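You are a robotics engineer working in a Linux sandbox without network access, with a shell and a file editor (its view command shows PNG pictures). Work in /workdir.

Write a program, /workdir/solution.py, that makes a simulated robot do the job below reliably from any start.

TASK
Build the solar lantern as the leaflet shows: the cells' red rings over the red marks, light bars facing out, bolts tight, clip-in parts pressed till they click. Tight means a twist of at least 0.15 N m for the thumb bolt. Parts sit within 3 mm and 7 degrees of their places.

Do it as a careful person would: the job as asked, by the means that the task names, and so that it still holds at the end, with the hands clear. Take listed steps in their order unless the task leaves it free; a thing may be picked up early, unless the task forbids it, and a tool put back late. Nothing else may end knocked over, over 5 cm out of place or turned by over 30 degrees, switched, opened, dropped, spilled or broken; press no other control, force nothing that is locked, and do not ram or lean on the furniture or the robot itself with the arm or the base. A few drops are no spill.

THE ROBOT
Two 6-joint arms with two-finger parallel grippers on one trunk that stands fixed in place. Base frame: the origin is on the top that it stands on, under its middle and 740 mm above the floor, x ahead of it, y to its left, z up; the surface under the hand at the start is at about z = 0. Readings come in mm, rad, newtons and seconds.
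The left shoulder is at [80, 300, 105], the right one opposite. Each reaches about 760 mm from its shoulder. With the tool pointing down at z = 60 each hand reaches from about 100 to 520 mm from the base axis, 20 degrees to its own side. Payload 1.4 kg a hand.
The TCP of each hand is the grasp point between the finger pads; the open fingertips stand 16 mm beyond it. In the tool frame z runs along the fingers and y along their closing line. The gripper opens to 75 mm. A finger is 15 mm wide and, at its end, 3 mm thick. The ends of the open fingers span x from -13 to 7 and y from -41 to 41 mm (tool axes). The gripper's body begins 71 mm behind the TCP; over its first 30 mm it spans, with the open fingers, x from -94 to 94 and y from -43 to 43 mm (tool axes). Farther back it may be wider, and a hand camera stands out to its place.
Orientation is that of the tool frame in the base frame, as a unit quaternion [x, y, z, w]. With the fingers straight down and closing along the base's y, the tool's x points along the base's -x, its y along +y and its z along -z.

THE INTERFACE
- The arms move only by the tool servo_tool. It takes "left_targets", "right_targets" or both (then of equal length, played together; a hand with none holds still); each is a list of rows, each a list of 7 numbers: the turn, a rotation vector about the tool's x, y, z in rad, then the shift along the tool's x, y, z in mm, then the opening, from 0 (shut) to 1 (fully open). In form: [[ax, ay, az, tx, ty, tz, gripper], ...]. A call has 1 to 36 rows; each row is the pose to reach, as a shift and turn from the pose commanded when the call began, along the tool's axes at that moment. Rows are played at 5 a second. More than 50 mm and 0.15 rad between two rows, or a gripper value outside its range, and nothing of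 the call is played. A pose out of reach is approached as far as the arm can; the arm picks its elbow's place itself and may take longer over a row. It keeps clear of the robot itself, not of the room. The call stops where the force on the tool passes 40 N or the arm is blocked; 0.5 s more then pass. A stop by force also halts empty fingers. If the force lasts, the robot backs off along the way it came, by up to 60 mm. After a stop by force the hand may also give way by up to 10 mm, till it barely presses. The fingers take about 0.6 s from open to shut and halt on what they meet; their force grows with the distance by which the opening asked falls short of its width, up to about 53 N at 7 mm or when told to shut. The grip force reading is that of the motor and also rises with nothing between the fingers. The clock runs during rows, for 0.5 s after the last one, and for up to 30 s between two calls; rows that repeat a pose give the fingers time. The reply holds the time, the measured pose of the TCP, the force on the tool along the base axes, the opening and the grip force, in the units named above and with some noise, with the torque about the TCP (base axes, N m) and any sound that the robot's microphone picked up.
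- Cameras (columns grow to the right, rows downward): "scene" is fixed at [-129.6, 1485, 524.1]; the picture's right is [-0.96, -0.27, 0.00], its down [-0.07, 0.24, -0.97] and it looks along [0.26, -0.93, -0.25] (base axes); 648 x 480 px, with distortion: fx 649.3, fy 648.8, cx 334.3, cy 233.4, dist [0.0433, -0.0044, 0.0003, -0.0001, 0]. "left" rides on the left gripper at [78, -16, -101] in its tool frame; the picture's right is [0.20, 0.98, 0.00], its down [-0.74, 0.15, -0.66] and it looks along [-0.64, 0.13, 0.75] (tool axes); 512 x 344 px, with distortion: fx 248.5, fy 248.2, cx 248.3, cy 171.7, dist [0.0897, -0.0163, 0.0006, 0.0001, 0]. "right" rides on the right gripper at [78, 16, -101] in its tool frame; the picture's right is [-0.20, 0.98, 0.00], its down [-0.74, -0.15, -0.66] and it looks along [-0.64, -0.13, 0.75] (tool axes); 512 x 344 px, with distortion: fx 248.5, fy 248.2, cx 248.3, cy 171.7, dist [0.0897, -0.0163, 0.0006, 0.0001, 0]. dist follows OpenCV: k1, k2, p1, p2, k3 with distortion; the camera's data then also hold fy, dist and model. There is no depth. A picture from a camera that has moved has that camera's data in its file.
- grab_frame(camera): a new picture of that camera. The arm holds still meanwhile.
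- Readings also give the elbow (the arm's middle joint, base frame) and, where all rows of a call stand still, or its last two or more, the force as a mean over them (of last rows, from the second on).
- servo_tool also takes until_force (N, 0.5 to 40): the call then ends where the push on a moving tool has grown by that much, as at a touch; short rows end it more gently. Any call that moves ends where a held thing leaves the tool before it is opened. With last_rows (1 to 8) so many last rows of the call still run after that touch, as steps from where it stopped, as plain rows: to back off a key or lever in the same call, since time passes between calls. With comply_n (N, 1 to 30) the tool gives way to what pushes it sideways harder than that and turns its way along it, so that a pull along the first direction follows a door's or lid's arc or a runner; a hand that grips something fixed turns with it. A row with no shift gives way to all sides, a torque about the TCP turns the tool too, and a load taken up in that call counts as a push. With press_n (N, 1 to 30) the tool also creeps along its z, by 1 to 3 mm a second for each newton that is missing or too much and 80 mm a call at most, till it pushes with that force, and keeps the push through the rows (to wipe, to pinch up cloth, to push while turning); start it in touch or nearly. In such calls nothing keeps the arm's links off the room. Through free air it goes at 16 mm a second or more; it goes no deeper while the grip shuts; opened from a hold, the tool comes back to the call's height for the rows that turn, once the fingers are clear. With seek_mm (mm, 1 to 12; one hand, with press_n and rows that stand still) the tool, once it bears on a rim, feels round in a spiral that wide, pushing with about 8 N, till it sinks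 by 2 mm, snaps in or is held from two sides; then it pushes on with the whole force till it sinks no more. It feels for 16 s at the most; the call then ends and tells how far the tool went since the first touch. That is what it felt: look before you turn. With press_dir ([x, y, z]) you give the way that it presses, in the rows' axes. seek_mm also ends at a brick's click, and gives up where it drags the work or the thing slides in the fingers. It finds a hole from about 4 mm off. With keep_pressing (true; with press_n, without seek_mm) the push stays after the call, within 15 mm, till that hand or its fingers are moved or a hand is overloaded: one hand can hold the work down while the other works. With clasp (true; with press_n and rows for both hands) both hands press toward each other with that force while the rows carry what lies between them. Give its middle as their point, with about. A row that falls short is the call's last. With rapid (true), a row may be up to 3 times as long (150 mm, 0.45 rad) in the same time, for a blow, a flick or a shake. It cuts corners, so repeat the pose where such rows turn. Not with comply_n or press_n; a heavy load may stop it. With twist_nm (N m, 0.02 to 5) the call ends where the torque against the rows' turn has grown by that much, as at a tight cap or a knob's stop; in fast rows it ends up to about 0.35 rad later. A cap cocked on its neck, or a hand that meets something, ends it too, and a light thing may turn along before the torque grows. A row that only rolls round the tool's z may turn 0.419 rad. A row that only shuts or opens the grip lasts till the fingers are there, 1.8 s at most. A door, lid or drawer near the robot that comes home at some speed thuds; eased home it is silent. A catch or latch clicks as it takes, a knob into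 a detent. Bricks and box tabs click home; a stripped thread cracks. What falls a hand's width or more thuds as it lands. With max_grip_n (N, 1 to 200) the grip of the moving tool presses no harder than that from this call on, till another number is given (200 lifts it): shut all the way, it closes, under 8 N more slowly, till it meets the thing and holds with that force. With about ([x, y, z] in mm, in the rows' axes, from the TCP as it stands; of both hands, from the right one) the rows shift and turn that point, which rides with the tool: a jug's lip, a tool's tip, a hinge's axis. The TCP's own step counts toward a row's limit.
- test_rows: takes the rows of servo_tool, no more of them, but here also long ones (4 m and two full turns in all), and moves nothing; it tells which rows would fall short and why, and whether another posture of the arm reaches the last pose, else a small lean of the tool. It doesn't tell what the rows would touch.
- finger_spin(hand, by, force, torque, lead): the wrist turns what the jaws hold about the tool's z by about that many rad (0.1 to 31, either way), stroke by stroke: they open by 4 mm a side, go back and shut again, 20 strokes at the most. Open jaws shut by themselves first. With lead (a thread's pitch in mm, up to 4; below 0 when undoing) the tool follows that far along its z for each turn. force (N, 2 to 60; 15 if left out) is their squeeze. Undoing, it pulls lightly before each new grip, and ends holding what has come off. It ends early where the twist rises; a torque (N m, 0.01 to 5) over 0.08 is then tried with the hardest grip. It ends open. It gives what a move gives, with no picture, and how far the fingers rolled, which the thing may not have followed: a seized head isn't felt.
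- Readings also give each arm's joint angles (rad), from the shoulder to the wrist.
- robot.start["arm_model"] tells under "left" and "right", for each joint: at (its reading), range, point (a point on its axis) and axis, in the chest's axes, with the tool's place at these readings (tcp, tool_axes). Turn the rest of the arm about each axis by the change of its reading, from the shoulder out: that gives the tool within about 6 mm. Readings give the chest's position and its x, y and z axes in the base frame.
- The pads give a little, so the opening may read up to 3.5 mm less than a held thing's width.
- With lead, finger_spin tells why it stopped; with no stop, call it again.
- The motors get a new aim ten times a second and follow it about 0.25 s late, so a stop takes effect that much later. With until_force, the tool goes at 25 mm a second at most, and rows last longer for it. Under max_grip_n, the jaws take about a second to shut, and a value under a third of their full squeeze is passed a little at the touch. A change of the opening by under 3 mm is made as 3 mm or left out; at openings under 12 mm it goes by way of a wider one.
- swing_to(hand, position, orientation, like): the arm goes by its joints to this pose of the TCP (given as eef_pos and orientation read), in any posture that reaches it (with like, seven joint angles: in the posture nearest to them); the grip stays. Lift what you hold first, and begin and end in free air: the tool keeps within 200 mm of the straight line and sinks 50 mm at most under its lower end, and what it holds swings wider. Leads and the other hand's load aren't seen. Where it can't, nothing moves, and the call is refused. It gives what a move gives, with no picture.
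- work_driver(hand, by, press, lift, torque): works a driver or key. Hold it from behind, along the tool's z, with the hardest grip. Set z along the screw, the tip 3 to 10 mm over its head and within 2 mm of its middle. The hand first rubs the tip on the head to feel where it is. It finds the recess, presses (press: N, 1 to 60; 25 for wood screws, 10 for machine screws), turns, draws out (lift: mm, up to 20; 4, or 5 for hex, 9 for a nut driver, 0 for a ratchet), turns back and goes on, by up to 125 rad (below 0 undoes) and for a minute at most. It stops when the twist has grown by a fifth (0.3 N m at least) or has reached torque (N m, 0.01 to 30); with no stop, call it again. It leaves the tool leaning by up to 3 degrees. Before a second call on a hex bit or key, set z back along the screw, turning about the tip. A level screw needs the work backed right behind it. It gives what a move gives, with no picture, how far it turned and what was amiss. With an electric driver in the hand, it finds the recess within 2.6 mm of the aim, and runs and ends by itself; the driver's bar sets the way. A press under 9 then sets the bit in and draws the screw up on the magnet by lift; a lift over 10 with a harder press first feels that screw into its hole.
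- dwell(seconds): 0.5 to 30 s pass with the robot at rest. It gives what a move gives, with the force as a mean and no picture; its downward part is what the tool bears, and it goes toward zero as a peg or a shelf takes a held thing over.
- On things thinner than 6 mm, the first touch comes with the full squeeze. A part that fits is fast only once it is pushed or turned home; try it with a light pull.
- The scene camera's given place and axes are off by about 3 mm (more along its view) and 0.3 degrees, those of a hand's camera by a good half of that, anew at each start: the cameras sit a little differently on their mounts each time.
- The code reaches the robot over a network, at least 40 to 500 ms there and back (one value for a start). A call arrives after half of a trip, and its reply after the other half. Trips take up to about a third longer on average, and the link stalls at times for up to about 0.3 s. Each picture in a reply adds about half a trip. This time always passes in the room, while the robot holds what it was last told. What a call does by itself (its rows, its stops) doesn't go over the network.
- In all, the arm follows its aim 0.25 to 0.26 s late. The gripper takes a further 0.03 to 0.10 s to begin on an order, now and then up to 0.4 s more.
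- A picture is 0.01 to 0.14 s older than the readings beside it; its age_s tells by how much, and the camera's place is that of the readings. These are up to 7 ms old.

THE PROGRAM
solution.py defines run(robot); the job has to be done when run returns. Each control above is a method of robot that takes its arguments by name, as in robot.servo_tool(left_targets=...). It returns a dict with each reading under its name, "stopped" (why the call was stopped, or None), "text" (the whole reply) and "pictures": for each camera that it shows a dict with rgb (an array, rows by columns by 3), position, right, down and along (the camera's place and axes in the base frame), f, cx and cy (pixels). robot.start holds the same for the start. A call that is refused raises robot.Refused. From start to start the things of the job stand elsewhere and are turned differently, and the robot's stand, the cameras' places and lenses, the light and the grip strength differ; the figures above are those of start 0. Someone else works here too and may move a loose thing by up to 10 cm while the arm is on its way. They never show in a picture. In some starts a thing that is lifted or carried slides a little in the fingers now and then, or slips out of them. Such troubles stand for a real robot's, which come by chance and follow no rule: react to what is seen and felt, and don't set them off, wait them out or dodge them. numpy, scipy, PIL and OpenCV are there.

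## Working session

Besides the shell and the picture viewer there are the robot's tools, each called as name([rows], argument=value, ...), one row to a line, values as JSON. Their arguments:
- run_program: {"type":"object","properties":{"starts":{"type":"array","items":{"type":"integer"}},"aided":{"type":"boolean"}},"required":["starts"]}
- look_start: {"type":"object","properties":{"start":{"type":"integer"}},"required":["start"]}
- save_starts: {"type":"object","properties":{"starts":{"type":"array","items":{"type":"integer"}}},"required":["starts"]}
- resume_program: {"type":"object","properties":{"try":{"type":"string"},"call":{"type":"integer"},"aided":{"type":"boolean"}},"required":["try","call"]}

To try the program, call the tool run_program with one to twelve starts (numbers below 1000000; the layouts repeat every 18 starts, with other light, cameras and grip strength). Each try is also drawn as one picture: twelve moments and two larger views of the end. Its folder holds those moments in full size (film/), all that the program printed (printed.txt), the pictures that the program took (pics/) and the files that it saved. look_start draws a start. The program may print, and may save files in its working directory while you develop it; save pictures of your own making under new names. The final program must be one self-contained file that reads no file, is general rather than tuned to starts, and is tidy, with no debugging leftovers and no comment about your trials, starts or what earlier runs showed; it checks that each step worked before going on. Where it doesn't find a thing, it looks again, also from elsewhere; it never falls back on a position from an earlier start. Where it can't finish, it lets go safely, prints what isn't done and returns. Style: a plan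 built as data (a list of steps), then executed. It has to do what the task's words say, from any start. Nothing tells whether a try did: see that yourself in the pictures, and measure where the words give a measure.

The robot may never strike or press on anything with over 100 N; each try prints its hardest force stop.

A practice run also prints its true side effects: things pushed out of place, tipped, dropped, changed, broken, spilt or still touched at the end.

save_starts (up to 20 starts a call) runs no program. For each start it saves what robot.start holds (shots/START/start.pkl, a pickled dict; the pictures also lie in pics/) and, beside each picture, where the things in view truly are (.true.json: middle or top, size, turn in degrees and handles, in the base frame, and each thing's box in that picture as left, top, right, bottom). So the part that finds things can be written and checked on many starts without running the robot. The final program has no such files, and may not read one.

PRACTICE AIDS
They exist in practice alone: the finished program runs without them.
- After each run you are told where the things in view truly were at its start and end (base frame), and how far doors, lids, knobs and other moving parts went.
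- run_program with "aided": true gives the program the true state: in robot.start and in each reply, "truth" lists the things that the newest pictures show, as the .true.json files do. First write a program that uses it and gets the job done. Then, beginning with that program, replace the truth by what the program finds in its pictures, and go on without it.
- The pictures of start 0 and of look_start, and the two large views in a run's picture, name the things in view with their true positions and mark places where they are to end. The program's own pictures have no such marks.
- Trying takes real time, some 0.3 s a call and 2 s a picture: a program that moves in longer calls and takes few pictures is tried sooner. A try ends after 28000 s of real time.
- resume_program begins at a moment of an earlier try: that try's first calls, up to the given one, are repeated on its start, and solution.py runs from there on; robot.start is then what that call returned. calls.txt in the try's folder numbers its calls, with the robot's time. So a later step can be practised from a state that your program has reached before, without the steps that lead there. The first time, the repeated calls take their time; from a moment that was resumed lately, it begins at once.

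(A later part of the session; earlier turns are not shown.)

```bash
cd /workdir; cat src/10_geom.py src/20_solids.py src/30_vision.py
```

```text
import copy
import functools
import itertools
import re
from collections import namedtuple

import cv2
import numpy as np
from scipy.linalg import block_diag
from scipy.ndimage import distance_transform_edt, gaussian_filter1d, map_coordinates
from scipy.sparse.csgraph import dijkstra
from scipy.spatial import ConvexHull
from scipy.spatial.transform import Rotation

# ---------------------------------------------------------------- geometry
# Lengths are in mm. Poses are 4 x 4 matrices. Twists are (shift, turn in rad).

DEG = np.pi / 180
EX, EY, EZ = np.eye(3)


def turn(vector):
    return cv2.Rodrigues(np.asarray(vector, float))[0]


def turn_of(rotation):
    return Rotation.from_matrix(rotation).as_rotvec()


def pose(rotation=None, at=(0, 0, 0)):
    out = np.eye(4)
    if rotation is not None:
        out[:3, :3] = rotation
    out[:3, 3] = at
    return out


def shift(x=0.0, y=0.0, z=0.0):
    return pose(at=(x, y, z))


def rot_x(degrees):
    return pose(turn(EX * degrees * DEG))


def rot_y(degrees):
    return pose(turn(EY * degrees * DEG))


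def rot_z(degrees):
    return pose(turn(EZ * degrees * DEG))


def inv(m):
    return pose(m[:3, :3].T, -m[:3, :3].T @ m[:3, 3])


def apply(m, points):
    return np.asarray(points, float) @ m[:3, :3].T + m[:3, 3]


def carried(poses, balls):
    """Balls (x, y, z, radius) as each of the poses carries them."""
    balls = np.asarray(balls, float)
    points = balls[..., :3] @ np.swapaxes(poses[..., :3, :3], -1, -2) + poses[..., None, :3, 3]
    return np.concatenate([points, np.broadcast_to(balls[..., 3:], points.shape[:-1] + (1,))], -1)


def step_of(twist):
    return pose(turn(twist[3:]), twist[:3])


def twist_of(m):
    return np.r_[m[:3, 3], turn_of(m[:3, :3])]


def adjoint(m):
    """Maps a twist in the frame m to the frame that m is given in."""
    out = np.zeros((6, 6))
    out[:3, :3] = out[3:, 3:] = m[:3, :3]
    out[:3, 3:] = np.cross(m[:3, 3], m[:3, :3].T).T
    return out


def blend(a, b, share):
    step = turn_of(a[:3, :3].T @ b[:3, :3]) * share
    return pose(a[:3, :3] @ turn(step), a[:3, 3] + share * (b[:3, 3] - a[:3, 3]))


def norm(vectors):
    return np.linalg.norm(vectors, axis=-1)


def unit(vectors):
    return vectors / np.maximum(norm(vectors), 1e-9)[..., None]


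def yaw_of(m):
    return np.arctan2(m[1, 0], m[0, 0]) / DEG


def wrap(degrees):
    return (degrees + 180) % 360 - 180


# ---------------------------------------------------------------- solids

COLOURS = {
    'table': (40, 98, 93), 'finger': (58, 58, 58), 'black': (62, 58, 58), 'dark': (18, 18, 18),
    'green': (65, 165, 85), 'white': (225, 225, 225), 'brass': (190, 160, 85), 'red': (215, 65, 68),
    'purple': (165, 105, 210), 'blue': (45, 105, 200), 'steel': (185, 187, 182), 'yellow': (230, 203, 58),
    'grey': (170, 170, 170), 'tray': (215, 215, 215), 'navy': (62, 58, 92), 'copper': (215, 120, 60),
    'amber': (215, 165, 50), 'glass': (160, 168, 163), 'alloy': (195, 195, 188),
}
SHINY = {'steel': (0.36, 0.6, 0.58), 'glass': (0.57, 0.69, 0.69), 'alloy': (0.37, 0.46, 0.46),
         'yellow': (0.72, 0.68, 0.45)}


class Prism:
    """A box with rounded upright edges; with the full radius it is a cylinder. Holes are prisms too."""

    def __init__(self, paint, length, width, z0, z1, radius=0.0, x=0.0, y=0.0, frame=None, holes=(), light=1.0):
        self.half = np.array([length / 2, width / 2, (z1 - z0) / 2])
        self.radius = radius
        self.frame = (np.eye(4) if frame is None else frame) @ shift(x, y, (z0 + z1) / 2)
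        self.back = inv(self.frame)
        self.holes = list(holes)
        self.colour = np.array(COLOURS[paint]) * light
        self.side_light = np.array(SHINY.get(paint, (0.56, 0.58, 0.58)))

    def span(self, origin, rays):
        """Where each ray enters and leaves."""
        o, d = apply(self.back, origin), rays @ self.back[:3, :3].T
        d = np.where(np.abs(d) < 1e-9, 1e-9, d)

        def slab(axis, half):
            middle, reach = -o[axis] / d[:, axis], half / np.abs(d[:, axis])
            return middle - reach, middle + reach

        def box(hx, hy):
            (a, b), (c, e) = slab(0, hx), slab(1, hy)
            near, far = np.maximum(a, c), np.minimum(b, e)
            return np.where(near < far, near, np.inf), np.where(near < far, far, -np.inf)

        def disc(cx, cy):
            a = d[:, 0] ** 2 + d[:, 1] ** 2
            middle = -((o[0] - cx) * d[:, 0] + (o[1] - cy) * d[:, 1]) / a
            square = middle ** 2 - ((o[0] - cx) ** 2 + (o[1] - cy) ** 2 - self.radius ** 2) / a
            reach = np.where(square > 0, np.sqrt(np.abs(square)), -np.inf)
            return middle - reach, middle + reach

        (hx, hy, hz), r = self.half, self.radius
        if r == 0:
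            pieces = [box(hx, hy)]
        elif max(hx, hy) - r < 1e-6:
            pieces = [disc(0, 0)]
        else:
            pieces = [box(hx, hy - r), box(hx - r, hy)]
            pieces += [disc(a * (hx - r), b * (hy - r)) for a in (-1, 1) for b in (-1, 1)]
        near, far = slab(2, hz)
        return (np.maximum(near, np.min([p[0] for p in pieces], 0)),
                np.minimum(far, np.max([p[1] for p in pieces], 0)))

    def distance(self, points):
        over = np.abs(apply(self.back, points)) - self.half + (self.radius, self.radius, 0)
        flat = norm(np.maximum(over[:, :2], 0)) + np.minimum(over[:, :2].max(1), 0) - self.radius
        both = np.c_[flat, over[:, 2]]
        return norm(np.maximum(both, 0)) + np.minimum(both.max(1), 0)

    def normal(self, points):
        local = apply(self.back, points)
        over = np.abs(local) - self.half + (self.radius, self.radius, 0)
        side = np.maximum(over[:, :2], 0) if self.radius else over[:, :2] >= over[:, 1::-1]
        out = np.c_[unit(side * 1.0), np.zeros(len(local))]
        out[over[:, 2] > -1e-4] = EZ
        return (out * np.sign(local)) @ self.frame[:3, :3].T

    def edge_marks(self, eye, pitch):
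        """Points on the rims and upright outlines: corner shares (3), rounding normal (2), tangent (3), edge."""
        (hx, hy, hz), r = self.half, self.radius
        eye = apply(self.back, eye)
        lines = []

        def spread(length):
            count = max(1, int(length / pitch))
            return (np.arange(count) + 0.5) / count * 2 - 1

        def add(*columns):
            lines.append(np.column_stack(np.broadcast_arrays(*columns, len(lines))))

        for end in (-1, 1):
            for side in (-1, 1):
                if hx - r > 0.5:
                    add(spread(2 * (hx - r)) * (1 - 0.5 / hx), side, end, 0, side, 1, 0, 0)
                if hy - r > 0.5:
                    add(side, spread(2 * (hy - r)) * (1 - 0.5 / hy), end, side, 0, 0, 1, 0)
        for a, b in itertools.product((-1, 1), repeat=2):
            if r == 0:
                add(a, b, spread(2 * hz), 0, 0, 0, 0, 1)
                continue
            angle = (spread(r * np.pi / 2) + 1) * np.pi / 4
            nx, ny = a * np.cos(angle), b * np.sin(angle)
            for end in (-1, 1):
                add(a, b, end, nx, ny, -ny, nx, 0)
            toward = eye[:2] - (a * (hx - r), b * (hy - r))
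            for way in (-1, 1):
                angle = np.arctan2(toward[1], toward[0]) + way * np.arccos(min(1.0, r / max(norm(toward), 1e-6)))
                if np.cos(angle) * a >= 0 and np.sin(angle) * b >= 0:
                    add(a, b, spread(2 * hz), np.cos(angle), np.sin(angle), 0, 0, 1)
        return np.vstack(lines)

    def points_at(self, marks):
        local = marks[:, :3] * (self.half - (self.radius, self.radius, 0))
        local[:, :2] += marks[:, 3:5] * self.radius
        return apply(self.frame, local)

    def moved(self, place):
        twin = copy.copy(self)
        twin.frame = place @ self.frame
        twin.back = inv(twin.frame)
        twin.holes = [hole.moved(place) for hole in self.holes]
        return twin

    def corners(self):
        signs = np.array(list(itertools.product((-1, 1), repeat=3)))
        return apply(self.frame, signs * self.half)


def rod(paint, diameter, z0, z1, **more):
    return Prism(paint, diameter, diameter, z0, z1, diameter / 2, **more)


class Hull:
    """A convex solid through given points; it only hides what lies behind it."""

    holes = ()

    def __init__(self, paint, points):
        self.points = np.array(points, float)
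        self.planes = np.unique(np.round(ConvexHull(self.points).equations, 6), axis=0)
        self.colour = np.array(COLOURS[paint], float)
        self.side_light = np.full(3, 0.8)

    def span(self, origin, rays):
        slope = rays @ self.planes[:, :3].T
        cross = -(self.planes[:, :3] @ origin + self.planes[:, 3]) / np.where(np.abs(slope) < 1e-9, 1e-9, slope)
        return np.where(slope < 0, cross, -np.inf).max(1), np.where(slope >= 0, cross, np.inf).min(1)

    def distance(self, points):
        return (points @ self.planes[:, :3].T + self.planes[:, 3]).max(1)

    def normal(self, points):
        return self.planes[(points @ self.planes[:, :3].T + self.planes[:, 3]).argmax(1), :3]

    def corners(self):
        return self.points


class Shape:
    """A rigid union of solids."""

    def __init__(self, *solids):
        self.solids = solids
        self.pieces = [piece for solid in solids for piece in (solid, *solid.holes)]
        corners = np.vstack([solid.corners() for solid in solids])
        self.low, self.high = corners.min(0), corners.max(0)
        self.middle = (self.low + self.high) / 2
        self.box = Prism('dark', *(self.high - self.low)[:2], self.low[2], self.high[2], 0, *self.middle[:2])
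        self.reach = norm(self.high - self.middle)

    def cast(self, origin, rays):
        """Depth, piece and normal of the first hit of each ray."""
        depth, piece = np.full(len(rays), np.inf), np.full(len(rays), -1)
        near, far = self.box.span(origin, rays)
        inside = np.flatnonzero((near < far) & (far > 0))
        for solid in self.solids if len(inside) else ():
            near, far = solid.span(origin, rays[inside])
            met = (near < far) & (near > 0) & (near < depth[inside])
            if not met.any():
                continue
            rows, near, far = inside[met], near[met], far[met]
            first = self.pieces.index(solid)
            which = np.full(len(rows), first)
            gaps = [hole.span(origin, rays[rows]) for hole in solid.holes]
            for number, (start, end) in 2 * list(enumerate(gaps)):
                through = (start <= near + 1e-3) & (end > near)
                near, which = np.where(through, end, near), np.where(through, first + 1 + number, which)
            hit = (near < far - 1e-3) & (near < depth[rows])
            depth[rows[hit]], piece[rows[hit]] = near[hit], which[hit]
        normal = np.zeros((len(rays), 3))
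        for number in np.unique(piece[piece >= 0]):
            rows = piece == number
            face = self.pieces[number].normal(origin + rays[rows] * depth[rows, None])
            normal[rows] = -face * np.sign((face * rays[rows]).sum(1))[:, None]
        return depth, piece, normal

    def distance(self, points):
        return np.min([np.max([solid.distance(points), *[-hole.distance(points) for hole in solid.holes]], 0)
                       for solid in self.solids], 0)

    def skin(self):
        """Points along the solids' edges, about 6 mm apart."""
        points = np.vstack([solid.points_at(solid.edge_marks(eye, 3.0)) for solid in self.solids
                            for eye in 1000 * np.eye(3)])
        points = points[self.distance(points) < 0.1]
        return points[np.unique(np.rint(points / 6), axis=0, return_index=True)[1]]

    def floor(self, rotation):
        """How far the lowest point lies under the origin when the shape is turned so."""
        points = np.vstack([solid.points_at(solid.edge_marks(1000 * EZ, 1.0)) for solid in self.solids])
        return -(points[self.distance(points) < 0.1] @ rotation[2, :3]).min()


def trace(scene, origin, rays):
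    """Depth, colour and owner (-1: the bench) that rays meet in a list of (shape, pose)."""
    depth = np.where(rays[:, 2] < -1e-3, -origin[2] / np.minimum(rays[:, 2], -1e-3), 3000.0)
    colour = np.tile(np.array(COLOURS['table'], float), (len(rays), 1))
    owner = np.full(len(rays), -1)
    for number, (shape, place) in enumerate(scene):
        toward = apply(place, shape.middle) - origin
        rows = np.flatnonzero(toward @ toward - np.maximum(rays @ toward, 0) ** 2 < shape.reach ** 2)
        if not len(rows):
            continue
        found, piece, normal = shape.cast(apply(inv(place), origin), rays[rows] @ place[:3, :3])
        hit = np.isfinite(found) & ((found < depth[rows]) | (owner[rows] < 0))
        rows, piece = rows[hit], piece[hit]
        up = np.clip(normal[hit] @ place[2, :3], -0.4, 1)[:, None]
        base = np.array([p.colour for p in shape.pieces])[piece]
        side = np.array([p.side_light for p in shape.pieces])[piece]
        depth[rows], colour[rows], owner[rows] = found[hit], base * (side + (1 - side) * up), number
    return depth, colour, owner


# ---------------------------------------------------------------- pictures and edges

TAP = 0.5
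TAPS = np.arange(-4, 4.01, TAP)
BLUR = 0.8
PALETTE = {name: COLOURS[name] for name in ('table', 'black', 'green', 'grey', 'red', 'purple', 'blue', 'yellow', 'navy')}
PALETTE['glass'] = (88, 112, 108)


def tint(rgb):
    """Colours in a space in which shade counts for little."""
    logs = np.log(rgb + 32.0)
    return np.stack([logs[..., 0] - logs[..., 1], logs[..., 2] - logs[..., 1], 0.33 * logs[..., 1]], -1)


class Lens:
    def __init__(self, data):
        self.size = np.array(np.shape(data['rgb'])[1::-1])
        self.focal = np.array([data['f'], data.get('fy', data['f'])])
        self.centre = np.array([data['cx'], data['cy']])
        self.dist = np.array(data.get('dist', np.zeros(5)), float)

    def project(self, points):
        """Pixels of points that are given in the camera's frame."""
        x, y = np.moveaxis(points[..., :2] / np.maximum(points[..., 2:], 1.0), -1, 0)
        k1, k2, p1, p2, _ = self.dist
        square = np.minimum(x * x + y * y, 2.5)
        gain = 1 + square * (k1 + k2 * square)
        bent = (x * gain + 2 * p1 * x * y + p2 * (square + 2 * x * x),
                y * gain + 2 * p2 * x * y + p1 * (square + 2 * y * y))
        return np.stack(bent, -1) * self.focal + self.centre

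    def rays(self, pixels):
        matrix = np.diag(np.r_[self.focal, 1.0])
        matrix[:2, 2] = self.centre
        flat = cv2.undistortPoints(np.asarray(pixels, float).reshape(-1, 1, 2), matrix, self.dist)[:, 0]
        return unit(np.c_[flat, np.ones(len(flat))])

    def shows(self, pixels, margin=0):
        return ((pixels > margin) & (pixels < self.size - 1 - margin)).all(-1)

    def at(self, image, pixels):
        spots = np.clip(np.rint(pixels).astype(int), 0, self.size - 1)
        return image[spots[..., 1], spots[..., 0]]

    def silhouette(self, shape, seen, grown=0):
        """A mask that covers each solid of a shape."""
        mask = np.zeros(self.size[::-1], np.uint8)
        for solid in shape.solids:
            corners = apply(seen, solid.corners())
            points = np.linspace(corners[:, None], corners[None], 5).reshape(-1, 3)
            points = points[points[:, 2] > 0.4 * norm(points)]
            if len(points):
                cv2.fillConvexPoly(mask, cv2.convexHull(np.rint(self.project(points)).astype(np.int32)), 1)
        return cv2.dilate(mask, np.ones((2 * grown + 1,) * 2)) > 0


class Picture(Lens):
    def __init__(self, data):
        super().__init__(data)
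        self.rgb = np.asarray(data['rgb'], np.float32)
        self.slopes = {}
        self.hidden = np.zeros(self.rgb.shape[:2], bool)

    def tints(self):
        return tint(cv2.GaussianBlur(self.rgb, (0, 0), 0.7))

    def paints(self):
        """For each pixel, the number of the nearest colour of the palette."""
        return np.argmin([norm(self.tints - tint(np.array(colour))) for colour in PALETTE.values()], 0)

    def painted(self, name):
        return self.paints == list(PALETTE).index(name)

    def slope(self, blur):
        """Colour gradients along x and y, scaled so that any clear edge has a length near 1."""
        if blur not in self.slopes:
            soft = cv2.GaussianBlur(self.rgb, (0, 0), blur)
            both = np.dstack([cv2.Sobel(soft, -1, 1, 0, scale=1 / 8), cv2.Sobel(soft, -1, 0, 1, scale=1 / 8)])
            power = (both ** 2).sum(2)
            level = np.sqrt(cv2.GaussianBlur(power, (0, 0), 1.5 * blur) + power)
            self.slopes[blur] = both * (~self.hidden / (0.7 * level + 6.0 / blur))[..., None]
        return self.slopes[blur]


def lookup(image, pixels, way=cv2.INTER_LINEAR):
    return cv2.remap(image, pixels.astype(np.float32), None, way, borderMode=cv2.BORDER_REPLICATE)


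class Outline:
    """The edges of one thing of a scene as a camera should see them, with the colours on their two sides."""

    def __init__(self, picture, camera, scene, number, spacing=2.5):
        shape, place = scene[number]
        self.picture, self.camera, self.scene = picture, camera, scene
        seen = inv(camera) @ place
        eye = inv(seen)[:3, 3]
        pitch = spacing * norm(eye - shape.middle) / picture.focal[0]
        marks = [piece.edge_marks(eye, pitch) for piece in shape.pieces]
        self.points = np.vstack([piece.points_at(m) for piece, m in zip(shape.pieces, marks)])
        tangents = np.vstack([m[:, 5:8] @ piece.frame[:3, :3].T for piece, m in zip(shape.pieces, marks)])
        self.edge = np.concatenate([100 * k + m[:, 8] for k, m in enumerate(marks)]).astype(int)
        ahead = apply(seen, self.points)
        self.range = norm(ahead)
        self.pixels = picture.project(ahead)
        along = picture.project(ahead + 0.1 * tangents @ seen[:3, :3].T) - self.pixels
        self.normals = unit(along)[:, ::-1] * (1, -1)
        stretch = norm(along) * 10 * self.range / picture.focal[0]
        curve = np.concatenate([piece.radius * m[:, 7] for piece, m in zip(shape.pieces, marks)])
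        self.slack = self.range / 110 + np.sqrt(0.6 * curve * self.range / picture.focal[0]) / np.maximum(stretch, 0.25)
        self.keep(picture.shows(self.pixels, 4) & (ahead[:, 2] > 20) & (stretch > 0.25))
        depth, colour, owner = self.across(np.array([-0.2, 0.2]))
        self.contrast = colour[:, 1] - colour[:, 0]
        gap = np.where(owner == number, np.abs(depth - self.range[:, None]), np.inf).min(1)
        self.keep((gap < self.slack) & (depth.min(1) > self.range - self.slack) & (norm(self.contrast) > 14))

    def keep(self, rows):
        for name in ('points', 'edge', 'slack', 'range', 'pixels', 'normals', 'contrast', 'kernel', 'zero'):
            if hasattr(self, name):
                setattr(self, name, getattr(self, name)[rows])

    def __len__(self):
        return len(self.points)

    def across(self, offsets):
        pixels = self.pixels[:, None] + offsets[:, None] * self.normals[:, None]
        rays = self.picture.rays(pixels) @ self.camera[:3, :3].T if len(self) else np.zeros((0, 3))
        depth, colour, owner = trace(self.scene, self.camera[:3, 3], rays)
        size = pixels.shape[:2]
        return depth.reshape(size), colour.reshape(*size, 3), owner.reshape(size)

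    def agreement(self, pixels, blur):
        """How well each edge point fits the picture if it lies at pixels (trials x points x 2)."""
        wanted = (self.normals[:, :, None] * unit(self.contrast)[:, None]).reshape(-1, 6).astype(np.float32)
        slopes = self.picture.at(self.picture.slope(blur), pixels)
        return np.einsum('tpk,pk->tp', slopes, wanted) * self.picture.shows(pixels)

    def prepare(self):
        """Draws the expected colour profile across each edge point; its slope is the filter that finds it."""
        colour = self.across(np.arange(-4.125, 4.2, TAP / 2))[1]
        colour = (colour[:, ::2] + colour[:, 1::2]) / 2
        slope = gaussian_filter1d(colour, BLUR / TAP, axis=1, order=1, mode='nearest')
        self.kernel = (slope * np.exp(-0.5 * (TAPS / 1.2) ** 2)[:, None])[:, 4:-4]
        own = self.respond(slope)
        best = own[:, 1:-1].argmax(1) + 1
        self.zero = peak_at(own, best) * TAP - 2
        self.kernel = self.kernel / np.maximum(own.max(1), 1e-6)[:, None, None]
        self.keep((np.abs(self.zero) < 0.7) & (np.sqrt(np.maximum(own.max(1), 0)) > 4))
        return self

    def respond(self, slope):
        windows = np.lib.stride_tricks.sliding_window_view(slope, self.kernel.shape[1], axis=1)
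        return np.einsum('psck,pkc->ps', windows, self.kernel)

    def measure(self, pixels, reach):
        """Offset along the normal of the edge nearest to each pixel, and its strength (1: as expected)."""
        offsets = np.arange(-reach - 3, reach + 3.01, TAP)
        line = pixels[:, None] + offsets[:, None] * self.normals[:, None]
        along = (self.normals[:, ::-1] * (1, -1))[:, None]
        profile = sum(lookup(self.picture.rgb, line + k * along, cv2.INTER_CUBIC) for k in (-0.9, 0, 0.9)) / 3
        response = self.respond(np.gradient(profile, axis=1))
        places = offsets[4:-4]
        inner = response[:, 1:-1]
        crest = (inner >= response[:, :-2]) & (inner >= response[:, 2:]) & (inner > 0)
        merit = crest * np.minimum(inner, 1.0) * np.exp(-0.5 * (places[1:-1] / (0.7 * reach)) ** 2)
        best = merit.argmax(1) + 1
        strength = response[np.arange(len(best)), best] * (merit.max(1) > 0)
        return places[0] + peak_at(response, best) * TAP - self.zero, strength

    def jacobian(self, seen):
        """Pixels of the points, and their motion along the normals for a twist of the thing in its own frame."""
        ahead = apply(seen, self.points)
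        pixels = self.picture.project(ahead)
        moved = self.picture.project(ahead[:, None] + 0.01 * seen[:3, :3].T) - pixels[:, None]
        pull = np.einsum('pak,pk->pa', moved, self.normals) * 100
        return pixels, np.c_[pull, np.cross(self.points, pull)]

    def weights(self, strength):
        """Points of one edge share their bias, so a long edge counts for less than its number of points."""
        _, group, count = np.unique(self.edge, return_inverse=True, return_counts=True)
        noise = 0.12 + 9.0 / np.maximum(norm(self.contrast) * np.minimum(strength, 1.5), 1.0)
        return (strength > 0.2) / (noise ** 2 + 0.02 * count[group])


def peak_at(curves, index):
    rows = np.arange(len(curves))
    before, at, after = (curves[rows, index + k] for k in (-1, 0, 1))
    return index + np.clip(0.5 * (before - after) / np.minimum(before - 2 * at + after, -1e-9), -1, 1)


def rough_fit(outline, seen, doubt, dice):
    """Draws poses from the doubt about a thing and narrows them down to the one whose edges agree best."""
    root = np.linalg.cholesky(doubt + 1e-10 * np.eye(6))
    rows = np.linspace(0, len(outline) - 1, min(len(outline), 110)).astype(int)
    outline.keep(rows)

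    def pixels_for(draws):
        twists = draws @ root.T
        points = outline.points @ Rotation.from_rotvec(twists[:, 3:]).as_matrix().transpose(0, 2, 1)
        return outline.picture.project(apply(seen, points + twists[:, None, :3]))

    sway = np.sqrt(((pixels_for(np.eye(6)) - outline.pixels) ** 2).sum(2).mean(1).sum())
    kept, scatter, count = np.zeros((1, 6)), 1.3, int(np.clip(12 * sway ** 2, 200, 1200))
    while True:
        blur = 4.0 if sway * scatter > 12 else 2.0 if sway * scatter > 3 else 1.0
        draws = np.vstack([kept, kept[np.arange(count) % len(kept)] + scatter * dice.normal(size=(count, 6))])
        merit = outline.agreement(pixels_for(draws), blur).mean(1) - 0.004 * (draws ** 2).sum(1)
        kept, scatter, count = draws[np.argsort(-merit)[:10]], scatter * 0.4, 250
        if sway * scatter < 0.6:
            return root @ kept[0], merit.max()


Fit = namedtuple('Fit', 'place information edges count')


def fine_fit(picture, camera, scene, number, start, doubt):
    """Moves a thing until its edges lie on the picture's. The doubt is about its place in the scene."""
    shape, expected = scene[number]
    scene, place = list(scene), start
    prior = np.linalg.inv(doubt + 1e-10 * np.eye(6))
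    for reach in (3, 2):
        scene[number] = shape, place
        outline = Outline(picture, camera, scene, number)
        if len(outline) < 8 or len(outline.prepare()) < 8:
            return None
        offsets, strength = outline.measure(outline.pixels, reach)
        targets = outline.pixels + offsets[:, None] * outline.normals
        for step in range(5):
            pixels, jacobian = outline.jacobian(inv(camera) @ place)
            misses = ((targets - pixels) * outline.normals).sum(1)
            weights = outline.weights(strength) / (1 + (misses / max(0.55, reach / (step + 1.5))) ** 2) ** 2
            information = (jacobian.T * weights) @ jacobian
            pull = jacobian.T @ (weights * misses) + prior @ twist_of(inv(place) @ expected)
            place = place @ step_of(np.linalg.solve(information + prior, pull))
    pixels, jacobian = outline.jacobian(inv(camera) @ place)
    misses = ((targets - pixels) * outline.normals).sum(1)
    found = (np.abs(misses) < 0.9) & (strength > 0.25)
    return Fit(place, information, found.mean(), len(outline))


def expected_colours(picture, camera, scene, pixels):
    """The colours that a scene gives the pixels, with a camera's blur, and who owns each pixel."""
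    spots = pixels[:, None] + np.array([(0, 0), (1.4, 0), (-0.7, 1.2), (-0.7, -1.2)])
    _, colours, owners = trace(scene, camera[:3, 3], picture.rays(spots) @ camera[:3, :3].T)
    return colours.reshape(-1, 4, 3).mean(1), owners[::4]


def pixels_around(picture, shape, seen, most=500):
    rows, columns = np.nonzero(picture.silhouette(shape, seen, 3))
    return np.c_[columns, rows][::max(1, len(rows) // most)]


def likeness(picture, camera, scene, number, shades=(1,)):
    """The share of the pixels on and round a thing that have the colours expected of them, in the best of some shades."""
    shape, place = scene[number]
    pixels = pixels_around(picture, shape, inv(camera) @ place)
    if len(pixels) < 10:
        return 0.0
    colours, owners = expected_colours(picture, camera, scene, pixels)
    good = np.exp(-(norm(tint(np.multiply.outer(shades, colours)) - picture.at(picture.tints, pixels)) / 0.28) ** 2)
    inside, beside = (good[:, owners == owner].mean(1).max() if owner in owners else 1.0 * (owner < 0) for owner in (number, -1))
    return inside * (0.5 + 0.5 * beside)
```

```bash
cd /workdir; cat src/35_parts.py src/40_kinematics.py src/45_belief.py
```

```text
# ---------------------------------------------------------------- the kit

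def foot_shape(marks=()):
    """The foot; marks are the x and y of its red marks."""
    pockets = [Prism('black', 67.6, 19.1, 5.7, 20, x=CELL_X, y=y, light=0.75) for y in CELL_YS]
    pockets.append(Prism('black', 23.6, 41.6, 12.2, 20, x=38, light=0.85))
    return Shape(
        Prism('black', 140, 56, 0, 15, 12.2, holes=pockets),
        *[rod('brass', 11, 15, 20, x=x, holes=[rod('dark', 6, 10, 25, x=x)]) for x in BOLT_XS],
        *[Prism('steel', 1, 8, 5.7, 15.2, x=CELL_X + end, y=y) for y in CELL_YS for end in (-33.5, 33.5)],
        *[Prism('red', 13.5, 16.3, 1, 5.9, x=x, y=y) for x, y in marks])


def deck_shape():
    holes = [Prism('grey', 5.8, 13.4, 13.5, 30, x=-38, light=0.4), rod('dark', 7.4, -1, 30, x=38)]
    holes += [rod('green', 5.8, -1, 30, x=x, light=0.25) for x in BOLT_XS]
    return Shape(
        Prism('green', 140, 56, 0, 20.4, 12.4, holes=holes),
        rod('white', 42.3, 20.4, 24.7), Prism('brass', 9.7, 9.7, 24.7, 39),
        *[rod('green', 19, 20.4, 28.1, x=x, holes=[rod('green', 14.6, 10, 40, x=x, light=0.6)]) for x in BOLT_XS])


def core_shape():
    slots = [Prism('alloy', 18.4, 5.6, 0, 38, y=11.9, frame=rot_z(side),
                   holes=[Prism('alloy', 15.1, 3.9, 2, 39, y=11.05, frame=rot_z(side), light=0.8),
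                          Prism('alloy', 8.7, 6, 2, 39, y=15, frame=rot_z(side), light=0.8)])
             for side in range(0, 360, 90)]
    return Shape(Prism('alloy', 18.3, 18.3, 0, 38, holes=[Prism('dark', 10.3, 10.3, -1, 39, light=3)]), *slots)


def roof_shape():
    holes = [Prism('green', 67.4, 45.1, 14.4, 20, light=0.85)]
    holes += [rod('green', 7.7, -1, 20, x=x, light=0.25) for x in (-42, 42)]
    holes += [rod('green', 6, -1, 20, x=x, light=0.25) for x in BOLT_XS]
    return Shape(Prism('green', 140, 56, 0, 16, 12, holes=holes),
                 *[Prism('copper', 6.5, 8.5, 13, 14.5, x=x) for x in (-22, 22)])


def handle_shape():
    flat = rot_x(90)
    gaps = [Prism('yellow', 71.6, 50.3, -20, 20, 2, y=5.15, frame=flat), Prism('yellow', 120, 30, -30, 0)]
    return Shape(Prism('yellow', 94.4, 59.8, -6.1, 6.1, 8.2, y=9.9, frame=flat, holes=gaps),
                 *[rod('yellow', 7, -7.6, 0, x=x) for x in (-42, 42)])


def tray_shape():
    holes = [Prism('dark', 67.8, 18.7, 7, 20, x=-52.3, y=y, light=3) for y in (-44.6, -8.4)]
    holes += [rod('dark', 7.8, 3, 20, x=x, y=38.5, light=3) for x in (2.3, 86.3)]
    holes.append(Prism('dark', 6, 13.5, 3, 20, x=72.5, y=-31.8, light=3))
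    return Shape(Prism('tray', 192.6, 128.5, 0, 12.6, 4, holes=holes))


CELL_X, CELL_YS, MARK_OFFSET, BOLT_XS = -10.2, (-11.1, 11.1), 24.6, (-60, 60)
SHAPES = {
    'foot': foot_shape(),
    'cell': Shape(rod('purple', 18.4, -32.5, 32.5, frame=rot_y(90)), rod('red', 18.5, 18.2, 27, frame=rot_y(90))),
    'board': Shape(Prism('blue', 22, 40, 0, 2), Prism('steel', 13, 13, 2, 10, light=1.15), rod('steel', 5.9, 10, 34),
                   *[Prism('black', 7, 7, 2, 3.3, x=-4 * side, y=13 * side) for side in (-1, 1)]),
    'deck': deck_shape(),
    'stopper': Shape(Prism('red', 12, 20, 5.8, 14), Prism('red', 5.6, 12.8, 0, 5.8)),
    'knob': Shape(rod('black', 15.4, 0, 15)),
    'core': core_shape(),
    'bar': Shape(Prism('steel', 12, 3, 0, 52), Prism('amber', 7.2, 0.2, 3, 48.3, y=-1.5)),
    'globe': Shape(rod('glass', 49.2, 0, 74, holes=[rod('glass', 43.4, -1, 75)])),
    'disc': Shape(rod('steel', 49, 9, 17), rod('steel', 38, 0, 9)),
    'pillar': Shape(rod('yellow', 14, 0, 88, holes=[rod('yellow', 6, -1, 90, light=0.3)])),
    'roof': roof_shape(),
    'bolt': Shape(rod('black', 21.3, 127.8, 140), rod('steel', 4.9, 0, 127.8, light=0.8)),
    'panel': Shape(Prism('navy', 66, 44, 0, 3.8)),
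    'handle': handle_shape(),
    'tray': tray_shape(),
    'bar rack': Shape(Prism('grey', 170.4, 44, 0, 17.6, 3)),
    'pillar rack': Shape(Prism('grey', 192.6, 56, 0, 31.6, 3)),
}

SEATS = {  # where the parts are kept in their holders
    'tray': [('cell', shift(-52.3, -44.8, 16.4)), ('cell', shift(-52.3, -8.6, 16.4) @ rot_z(180)),
             ('board', shift(24, -32, 20.4)), ('panel', shift(-52.3, 38.4, 20))],
    'bar rack': [('bar', shift(x, 0, 3)) for x in (-63, -21, 21, 63)],
    'pillar rack': [('pillar', shift(-75, 0, 10)), ('pillar', shift(-27, 0, 10)),
                    ('bolt', shift(24, 0, 4)), ('bolt', shift(76, 0, 4))],
}
SPARE_SEATS = {'handle': shift(44.3, 38.5, 12.6), 'stopper': shift(72.5, -31.8, 6.8)}  # in the tray
UPRIGHT, OVER, ON_SIDE, ON_END = np.eye(4), rot_x(180), rot_x(90), rot_y(90)

# How a kind is found: its telling colour, the place and area (mm2) of that colour, in how many turns about z
# it looks the same (0: it is round), and the ways in which it can lie on the bench, the usual one first.
Looks = namedtuple('Looks', 'paint spot area turns rests')
LOOKS = {
    'deck': Looks('green', (0, 0, 15), 6500, 1, [UPRIGHT, OVER]),
    'foot': Looks('black', (0, 0, 12), 6500, 1, [UPRIGHT]),
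    'roof': Looks('green', (0, 0, 12), 7000, 2, [UPRIGHT, OVER]),
    'tray': Looks('purple', (-52.3, -26.7, 18), 900, 1, [UPRIGHT]),
    'pillar rack': Looks('yellow', (-51, 0, 65), 750, 1, [UPRIGHT]),
    'bar rack': Looks('grey', (0, 0, 14), 6000, 1, [UPRIGHT]),
    'handle': Looks('yellow', (0, 0, 26), 2000, 2, [ON_SIDE]),
    'disc': Looks('grey', (0, 0, 16), 1500, 0, [UPRIGHT, OVER]),
    'globe': Looks('glass', (0, 0, 37), 2500, 0, [UPRIGHT, ON_END]),
    'core': Looks('grey', (0, 0, 28), 350, 4, [UPRIGHT, ON_END]),
    'stopper': Looks('red', (0, 0, 8), 300, 2, [ON_END, OVER, UPRIGHT, ON_SIDE]),
    'knob': Looks('black', (0, 0, 8), 260, 0, [UPRIGHT, ON_END]),
    'cell': Looks('purple', (-7, 0, 0), 900, 1, [UPRIGHT]),
    'board': Looks('blue', (0, 0, 2), 400, 2, [UPRIGHT]),
    'bar': Looks('yellow', (0, 0, 26), 300, 1, [rot_x(-90), ON_SIDE]),
    'pillar': Looks('yellow', (0, 0, 44), 1100, 0, [ON_END, UPRIGHT]),
    'bolt': Looks('black', (0, 0, 134), 330, 0, [rot_y(86.3)]),
    'panel': Looks('navy', (0, 0, 3), 2200, 2, [UPRIGHT]),
}
# ---------------------------------------------------------------- the arms' build

JOINT_LOW = np.array([-2.583, -1.536, 0.035, -1.536, 0.035, -2.059])
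JOINT_HIGH = np.array([3.019, 2.059, 3.054, 1.536, 3.107, 2.059])
JOINT_KEEP = np.array([0.1, 0.1, 0.42, 0.03, 0.25, 0.04])
UPPER_ARM, FOREARM, WRIST = 264.0, np.array([245.0, 0.0, 60.0]), 74.0
TIP = 16.5
FINGER = np.array([  # z, far x, near x, inner y, outer y
    (TIP, -5, 6, 0, 2.6), (0, -19, 7, 0, 6.5), (-35, -52, 9.5, 0.4, 15.5), (-55, -92, 11, 0.9, 23), (-71, -92, 12, 1, 23)])


def spin(axis, angles):
    """Turns about the axis 0, 1 or 2, as an array of poses."""
    out = np.zeros(np.shape(angles) + (4, 4))
    a, b = (axis + 1) % 3, (axis + 2) % 3
    out[..., axis, axis] = out[..., 3, 3] = 1
    out[..., a, a] = out[..., b, b] = np.cos(angles)
    out[..., b, a] = np.sin(angles)
    out[..., a, b] = -out[..., b, a]
    return out


def link_poses(sign, joints):
    """The six links and the tool in the frame of the arm's stand. The sign is -1 for the left arm."""
    q = np.moveaxis(joints, -1, 0)
    steps = (shift(0, 0, 105) @ spin(2, sign * q[0]), shift(20) @ spin(1, q[1]),
             shift(0, 0, UPPER_ARM) @ spin(1, q[2] - np.pi / 2), shift(*FOREARM) @ spin(1, q[3]),
             shift(WRIST) @ spin(2, sign * (np.pi / 2 - q[4])), spin(0, sign * q[5]), shift(166.3, 0, -44) @ rot_y(90))
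    return list(itertools.accumulate(steps, np.matmul))


def joint_screws(sign, joints):
    """The twist of the tool, in its own axes, for a turn of each joint."""
    *links, tool = link_poses(sign, joints)
    axes = (sign * EZ, EY, EY, EY, -sign * EZ, sign * EX)
    return np.array([adjoint(inv(tool) @ link)[:, 3:] @ axis for link, axis in zip(links, axes)]).T


def solve_joints(sign, tools):
    """The joints for tool poses in the frame of the arm's stand; NaN where there are none."""
    wrist = tools[..., :3, :] @ (-44, 0, -166.3, 1) - (0, 0, 105)
    swivel = np.arctan2(wrist[..., 1], wrist[..., 0])
    rest = spin(2, -swivel) @ tools
    side = np.arcsin(np.clip(rest[..., 1, 2], -1, 1))
    pitch = (np.arctan2(-rest[..., 2, 2], rest[..., 0, 2]) + 2) % (2 * np.pi) - 2
    rest = spin(2, -side) @ spin(1, -pitch) @ rest
    out = norm(wrist[..., :2]) - 20 - WRIST * np.cos(pitch)
    up = wrist[..., 2] + WRIST * np.sin(pitch)
    fore = norm(FOREARM)
    cosine = (out ** 2 + up ** 2 - UPPER_ARM ** 2 - fore ** 2) / (2 * UPPER_ARM * fore)
    bend = np.arccos(np.where(np.abs(cosine) < 0.995, cosine, np.nan))
    shoulder = np.arctan2(out, up) - np.arctan2(fore * np.sin(bend), UPPER_ARM + fore * cosine)
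    elbow = bend + np.arctan2(FOREARM[2], FOREARM[0])
    return np.stack([sign * swivel, shoulder, elbow, pitch - shoulder - elbow + np.pi / 2, np.pi / 2 - sign * side,
                     sign * np.arctan2(rest[..., 2, 1], rest[..., 1, 1])], -1)


def joint_room(joints):
    """How far the joints are from the ends of their useful range, in rad."""
    return np.nan_to_num((np.minimum(joints - JOINT_LOW, JOINT_HIGH - joints) - JOINT_KEEP).min(-1), nan=-9.0)


def finger_shape():
    """The finger on the tool's +y side when shut, a little larger than it is, and the rail it runs on."""
    grown = FINGER + (0, -0.7, 0.7, -0.4, 0.7)
    grown[0, 0] += 0.7
    return [[(x, y, cut[0]) for cut in pair for x in cut[1:3] for y in cut[3:]] for pair in zip(grown, grown[1:])]


def finger_balls():
    """Balls (x, y, z, radius) that fill the finger on the tool's +y side when shut."""
    balls, z = [], TIP - 1.3
    while z > -71:
        far, near, inner, outer = (np.interp(-z, -FINGER[:, 0], FINGER[:, k]) for k in range(1, 5))
        radius = (outer - inner) / 2
        pitch = max(3.0, 1.2 * radius)
        xs = np.linspace(far + radius, near - 0.8 * radius, int((near - far) / pitch) + 1)
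        balls += [(x, inner + radius, z, radius) for x in xs]
        z -= pitch
    for z in (-12, -24, -35, -45, -55, -66):
        far, near, inner, outer = (np.interp(-z, -FINGER[:, 0], FINGER[:, k]) for k in range(1, 5))
        balls += [(far, inner + 1, z, 1), (far, outer, z, 1), (near, outer, z, 1)]
    return np.array(balls)


def hand_balls(sign, opening):
    """Balls that fill the fingers, the gripper's body and the camera, in the tool's frame; for one opening or many."""
    body = [(x, y, -86, 20) for x in (-74, -53, -31, -10) for y in (-28, 0, 28)]
    body += [(x, y, z, 1) for x in (-94, 10) for y in (-43, 0, 43) for z in (-71, -101)]
    body += [(-44, 0, z, 38) for z in (-115, -140, -165)]
    body += [(x, sign * (x + 44) / 8, -116, 12) for x in (0, 18, 36, 54)] + [(84, 16 * sign, -108, 21)]
    finger = padded(FINGER_BALLS) + np.asarray(opening)[..., None, None] * (0, 0.5, 0, 0)
    body = np.broadcast_to(padded(np.array(body, float)), finger.shape[:-2] + (len(body), 4))
    return np.concatenate([finger, finger * (1, -1, 1, 1), body], -2)


def padded(balls):
    """The farther from the fingers' ends, the less surely the hand's place is known."""
    return balls + np.clip(0.035 * (norm(balls[:, :3] - TIP * EZ) - 35), 0, 4)[:, None] * (0, 0, 0, 1)


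FINGER_BALLS = finger_balls()
FINGERS = [Shape(*[Hull('finger', np.array(points) * (1, side, 1)) for points in finger_shape()]) for side in (-1, 1)]
RAIL = Shape(Prism('finger', 106, 130, -101, -66, x=-39))
LINK_BALLS = [  # link, then x, y, z and radius in its frame
    *[(0, 0, 0, z, 52) for z in (-70, -35, 0)], *[(1, 0, 0, z, 45) for z in range(45, 280, 44)],
    *[(2, x, 0, 60, 40) for x in range(40, 250, 41)], (3, 40, 0, 0, 40), (3, 74, 0, 0, 40), (3, 74, 0, 40, 36)]
# ---------------------------------------------------------------- what the robot believes

def spread_of(*values):
    """A twist's covariance from its standard deviations: x, y, z in mm, then three turns in degrees."""
    return np.diag((np.array(values) * (1, 1, 1, DEG, DEG, DEG)) ** 2)


class Belief:
    """One Kalman filter over the errors of the arms, of the cameras' mounts and of the things' places."""

    def __init__(self):
        self.frames = []
        self.covariance = np.zeros((0, 0))

    def enrol(self, frame, covariance):
        start = len(self.covariance)
        self.frames.append(frame)
        self.covariance = block_diag(self.covariance, covariance)
        return slice(start, len(self.covariance))

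    def save(self):
        return self.covariance.copy(), [dict(vars(frame)) for frame in self.frames]

    def restore(self, saved):
        self.covariance = saved[0].copy()
        for frame, state in zip(self.frames, saved[1]):
            vars(frame).update(state)

    def relation(self, frame, reference):
        """The pose of a frame as seen from another, and how its error depends on the state."""
        seen = inv(reference.pose()) @ frame.pose()
        return seen, frame.jacobian() - adjoint(inv(seen)) @ reference.jacobian()

    def doubt(self, frame, reference):
        jacobian = self.relation(frame, reference)[1]
        return jacobian @ self.covariance @ jacobian.T

    def learn(self, frame, reference, seen, information):
        """Takes in a measurement of where a frame is, as seen from another."""
        expected, jacobian = self.relation(frame, reference)
        shared = self.covariance @ jacobian.T
        gain = shared @ np.linalg.solve(np.eye(6) + information @ jacobian @ shared, information)
        change = gain @ twist_of(inv(expected) @ seen)
        self.covariance -= gain @ shared.T
        self.covariance = (self.covariance + self.covariance.T) / 2
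        for each in self.frames:
            each.nudge(change[each.slots])


class Frame:
    """A pose on top of its parent's; its error is a twist in its own axes."""

    def __init__(self, belief, parent, local, covariance):
        self.belief, self.parent, self.local = belief, parent, local
        self.slots = belief.enrol(self, covariance)

    def pose(self):
        return self.parent.pose() @ self.local if self.parent else self.local

    def own_jacobian(self):
        return np.eye(6)

    def jacobian(self):
        out = np.zeros((6, len(self.belief.covariance)))
        if self.parent:
            out += adjoint(inv(self.local)) @ self.parent.jacobian()
        out[:, self.slots] += self.own_jacobian()
        return out

    def nudge(self, change):
        self.local = self.local @ step_of(change)

    def loosen(self, covariance):
        self.belief.covariance[self.slots, self.slots] += covariance

    def fade(self, share):
        """Keeps only this share of the link between the frame's error and all else."""
        self.belief.covariance[self.slots] *= share
        self.belief.covariance[:, self.slots] *= share

    def put(self, parent, local, covariance):
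        self.parent, self.local = parent, local
        self.fade(0)
        self.loosen(covariance)

    def hang_on(self, parent):
        """From now on the frame moves with another parent; it stays where it is."""
        local, rows = self.belief.relation(self, parent)
        self.parent, self.local = parent, local
        covariance = self.belief.covariance
        covariance[self.slots] = rows @ covariance
        covariance[:, self.slots] = covariance @ rows.T


class Linkage(Frame):
    """The tool on an arm's stand. Each joint is off its reading by an offset and a sag under the hand's weight."""

    def __init__(self, belief, stand, sign):
        spread = np.array([1.5, 1.5, 1.5, 3.5, 2, 2, 0.01, 0.5, 0.5, 1.5, 1.5, 1.5]) * DEG
        super().__init__(belief, stand, np.eye(4), np.diag(spread ** 2))
        self.sign, self.errors = sign, np.zeros(12)
        self.joints = self.settled = np.zeros(6)

    def levers(self, joints):
        """The weight's lever about each joint, per 400 mm."""
        *links, tool = link_poses(self.sign, joints)
        middle = tool[..., :3, :] @ (-40, 0, -120, 1)
        axes = ((2, self.sign), (1, 1), (1, 1), (1, 1), (2, -self.sign), (0, self.sign))
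        return np.stack([way * np.cross(middle - link[..., :3, 3], link[..., :3, axis])[..., 2]
                         for link, (axis, way) in zip(links, axes)], -1) / 400

    def bend(self, joints):
        return self.errors[:6] + self.errors[6:] * self.levers(joints)

    def set(self, joints):
        self.joints = joints
        self.local = link_poses(self.sign, joints + self.bend(joints))[-1]

    def own_jacobian(self):
        screws = joint_screws(self.sign, self.joints + self.bend(self.joints))
        return np.c_[screws, screws * self.levers(self.joints)]

    def nudge(self, change):
        self.errors = self.errors + change
        self.set(self.joints)
```

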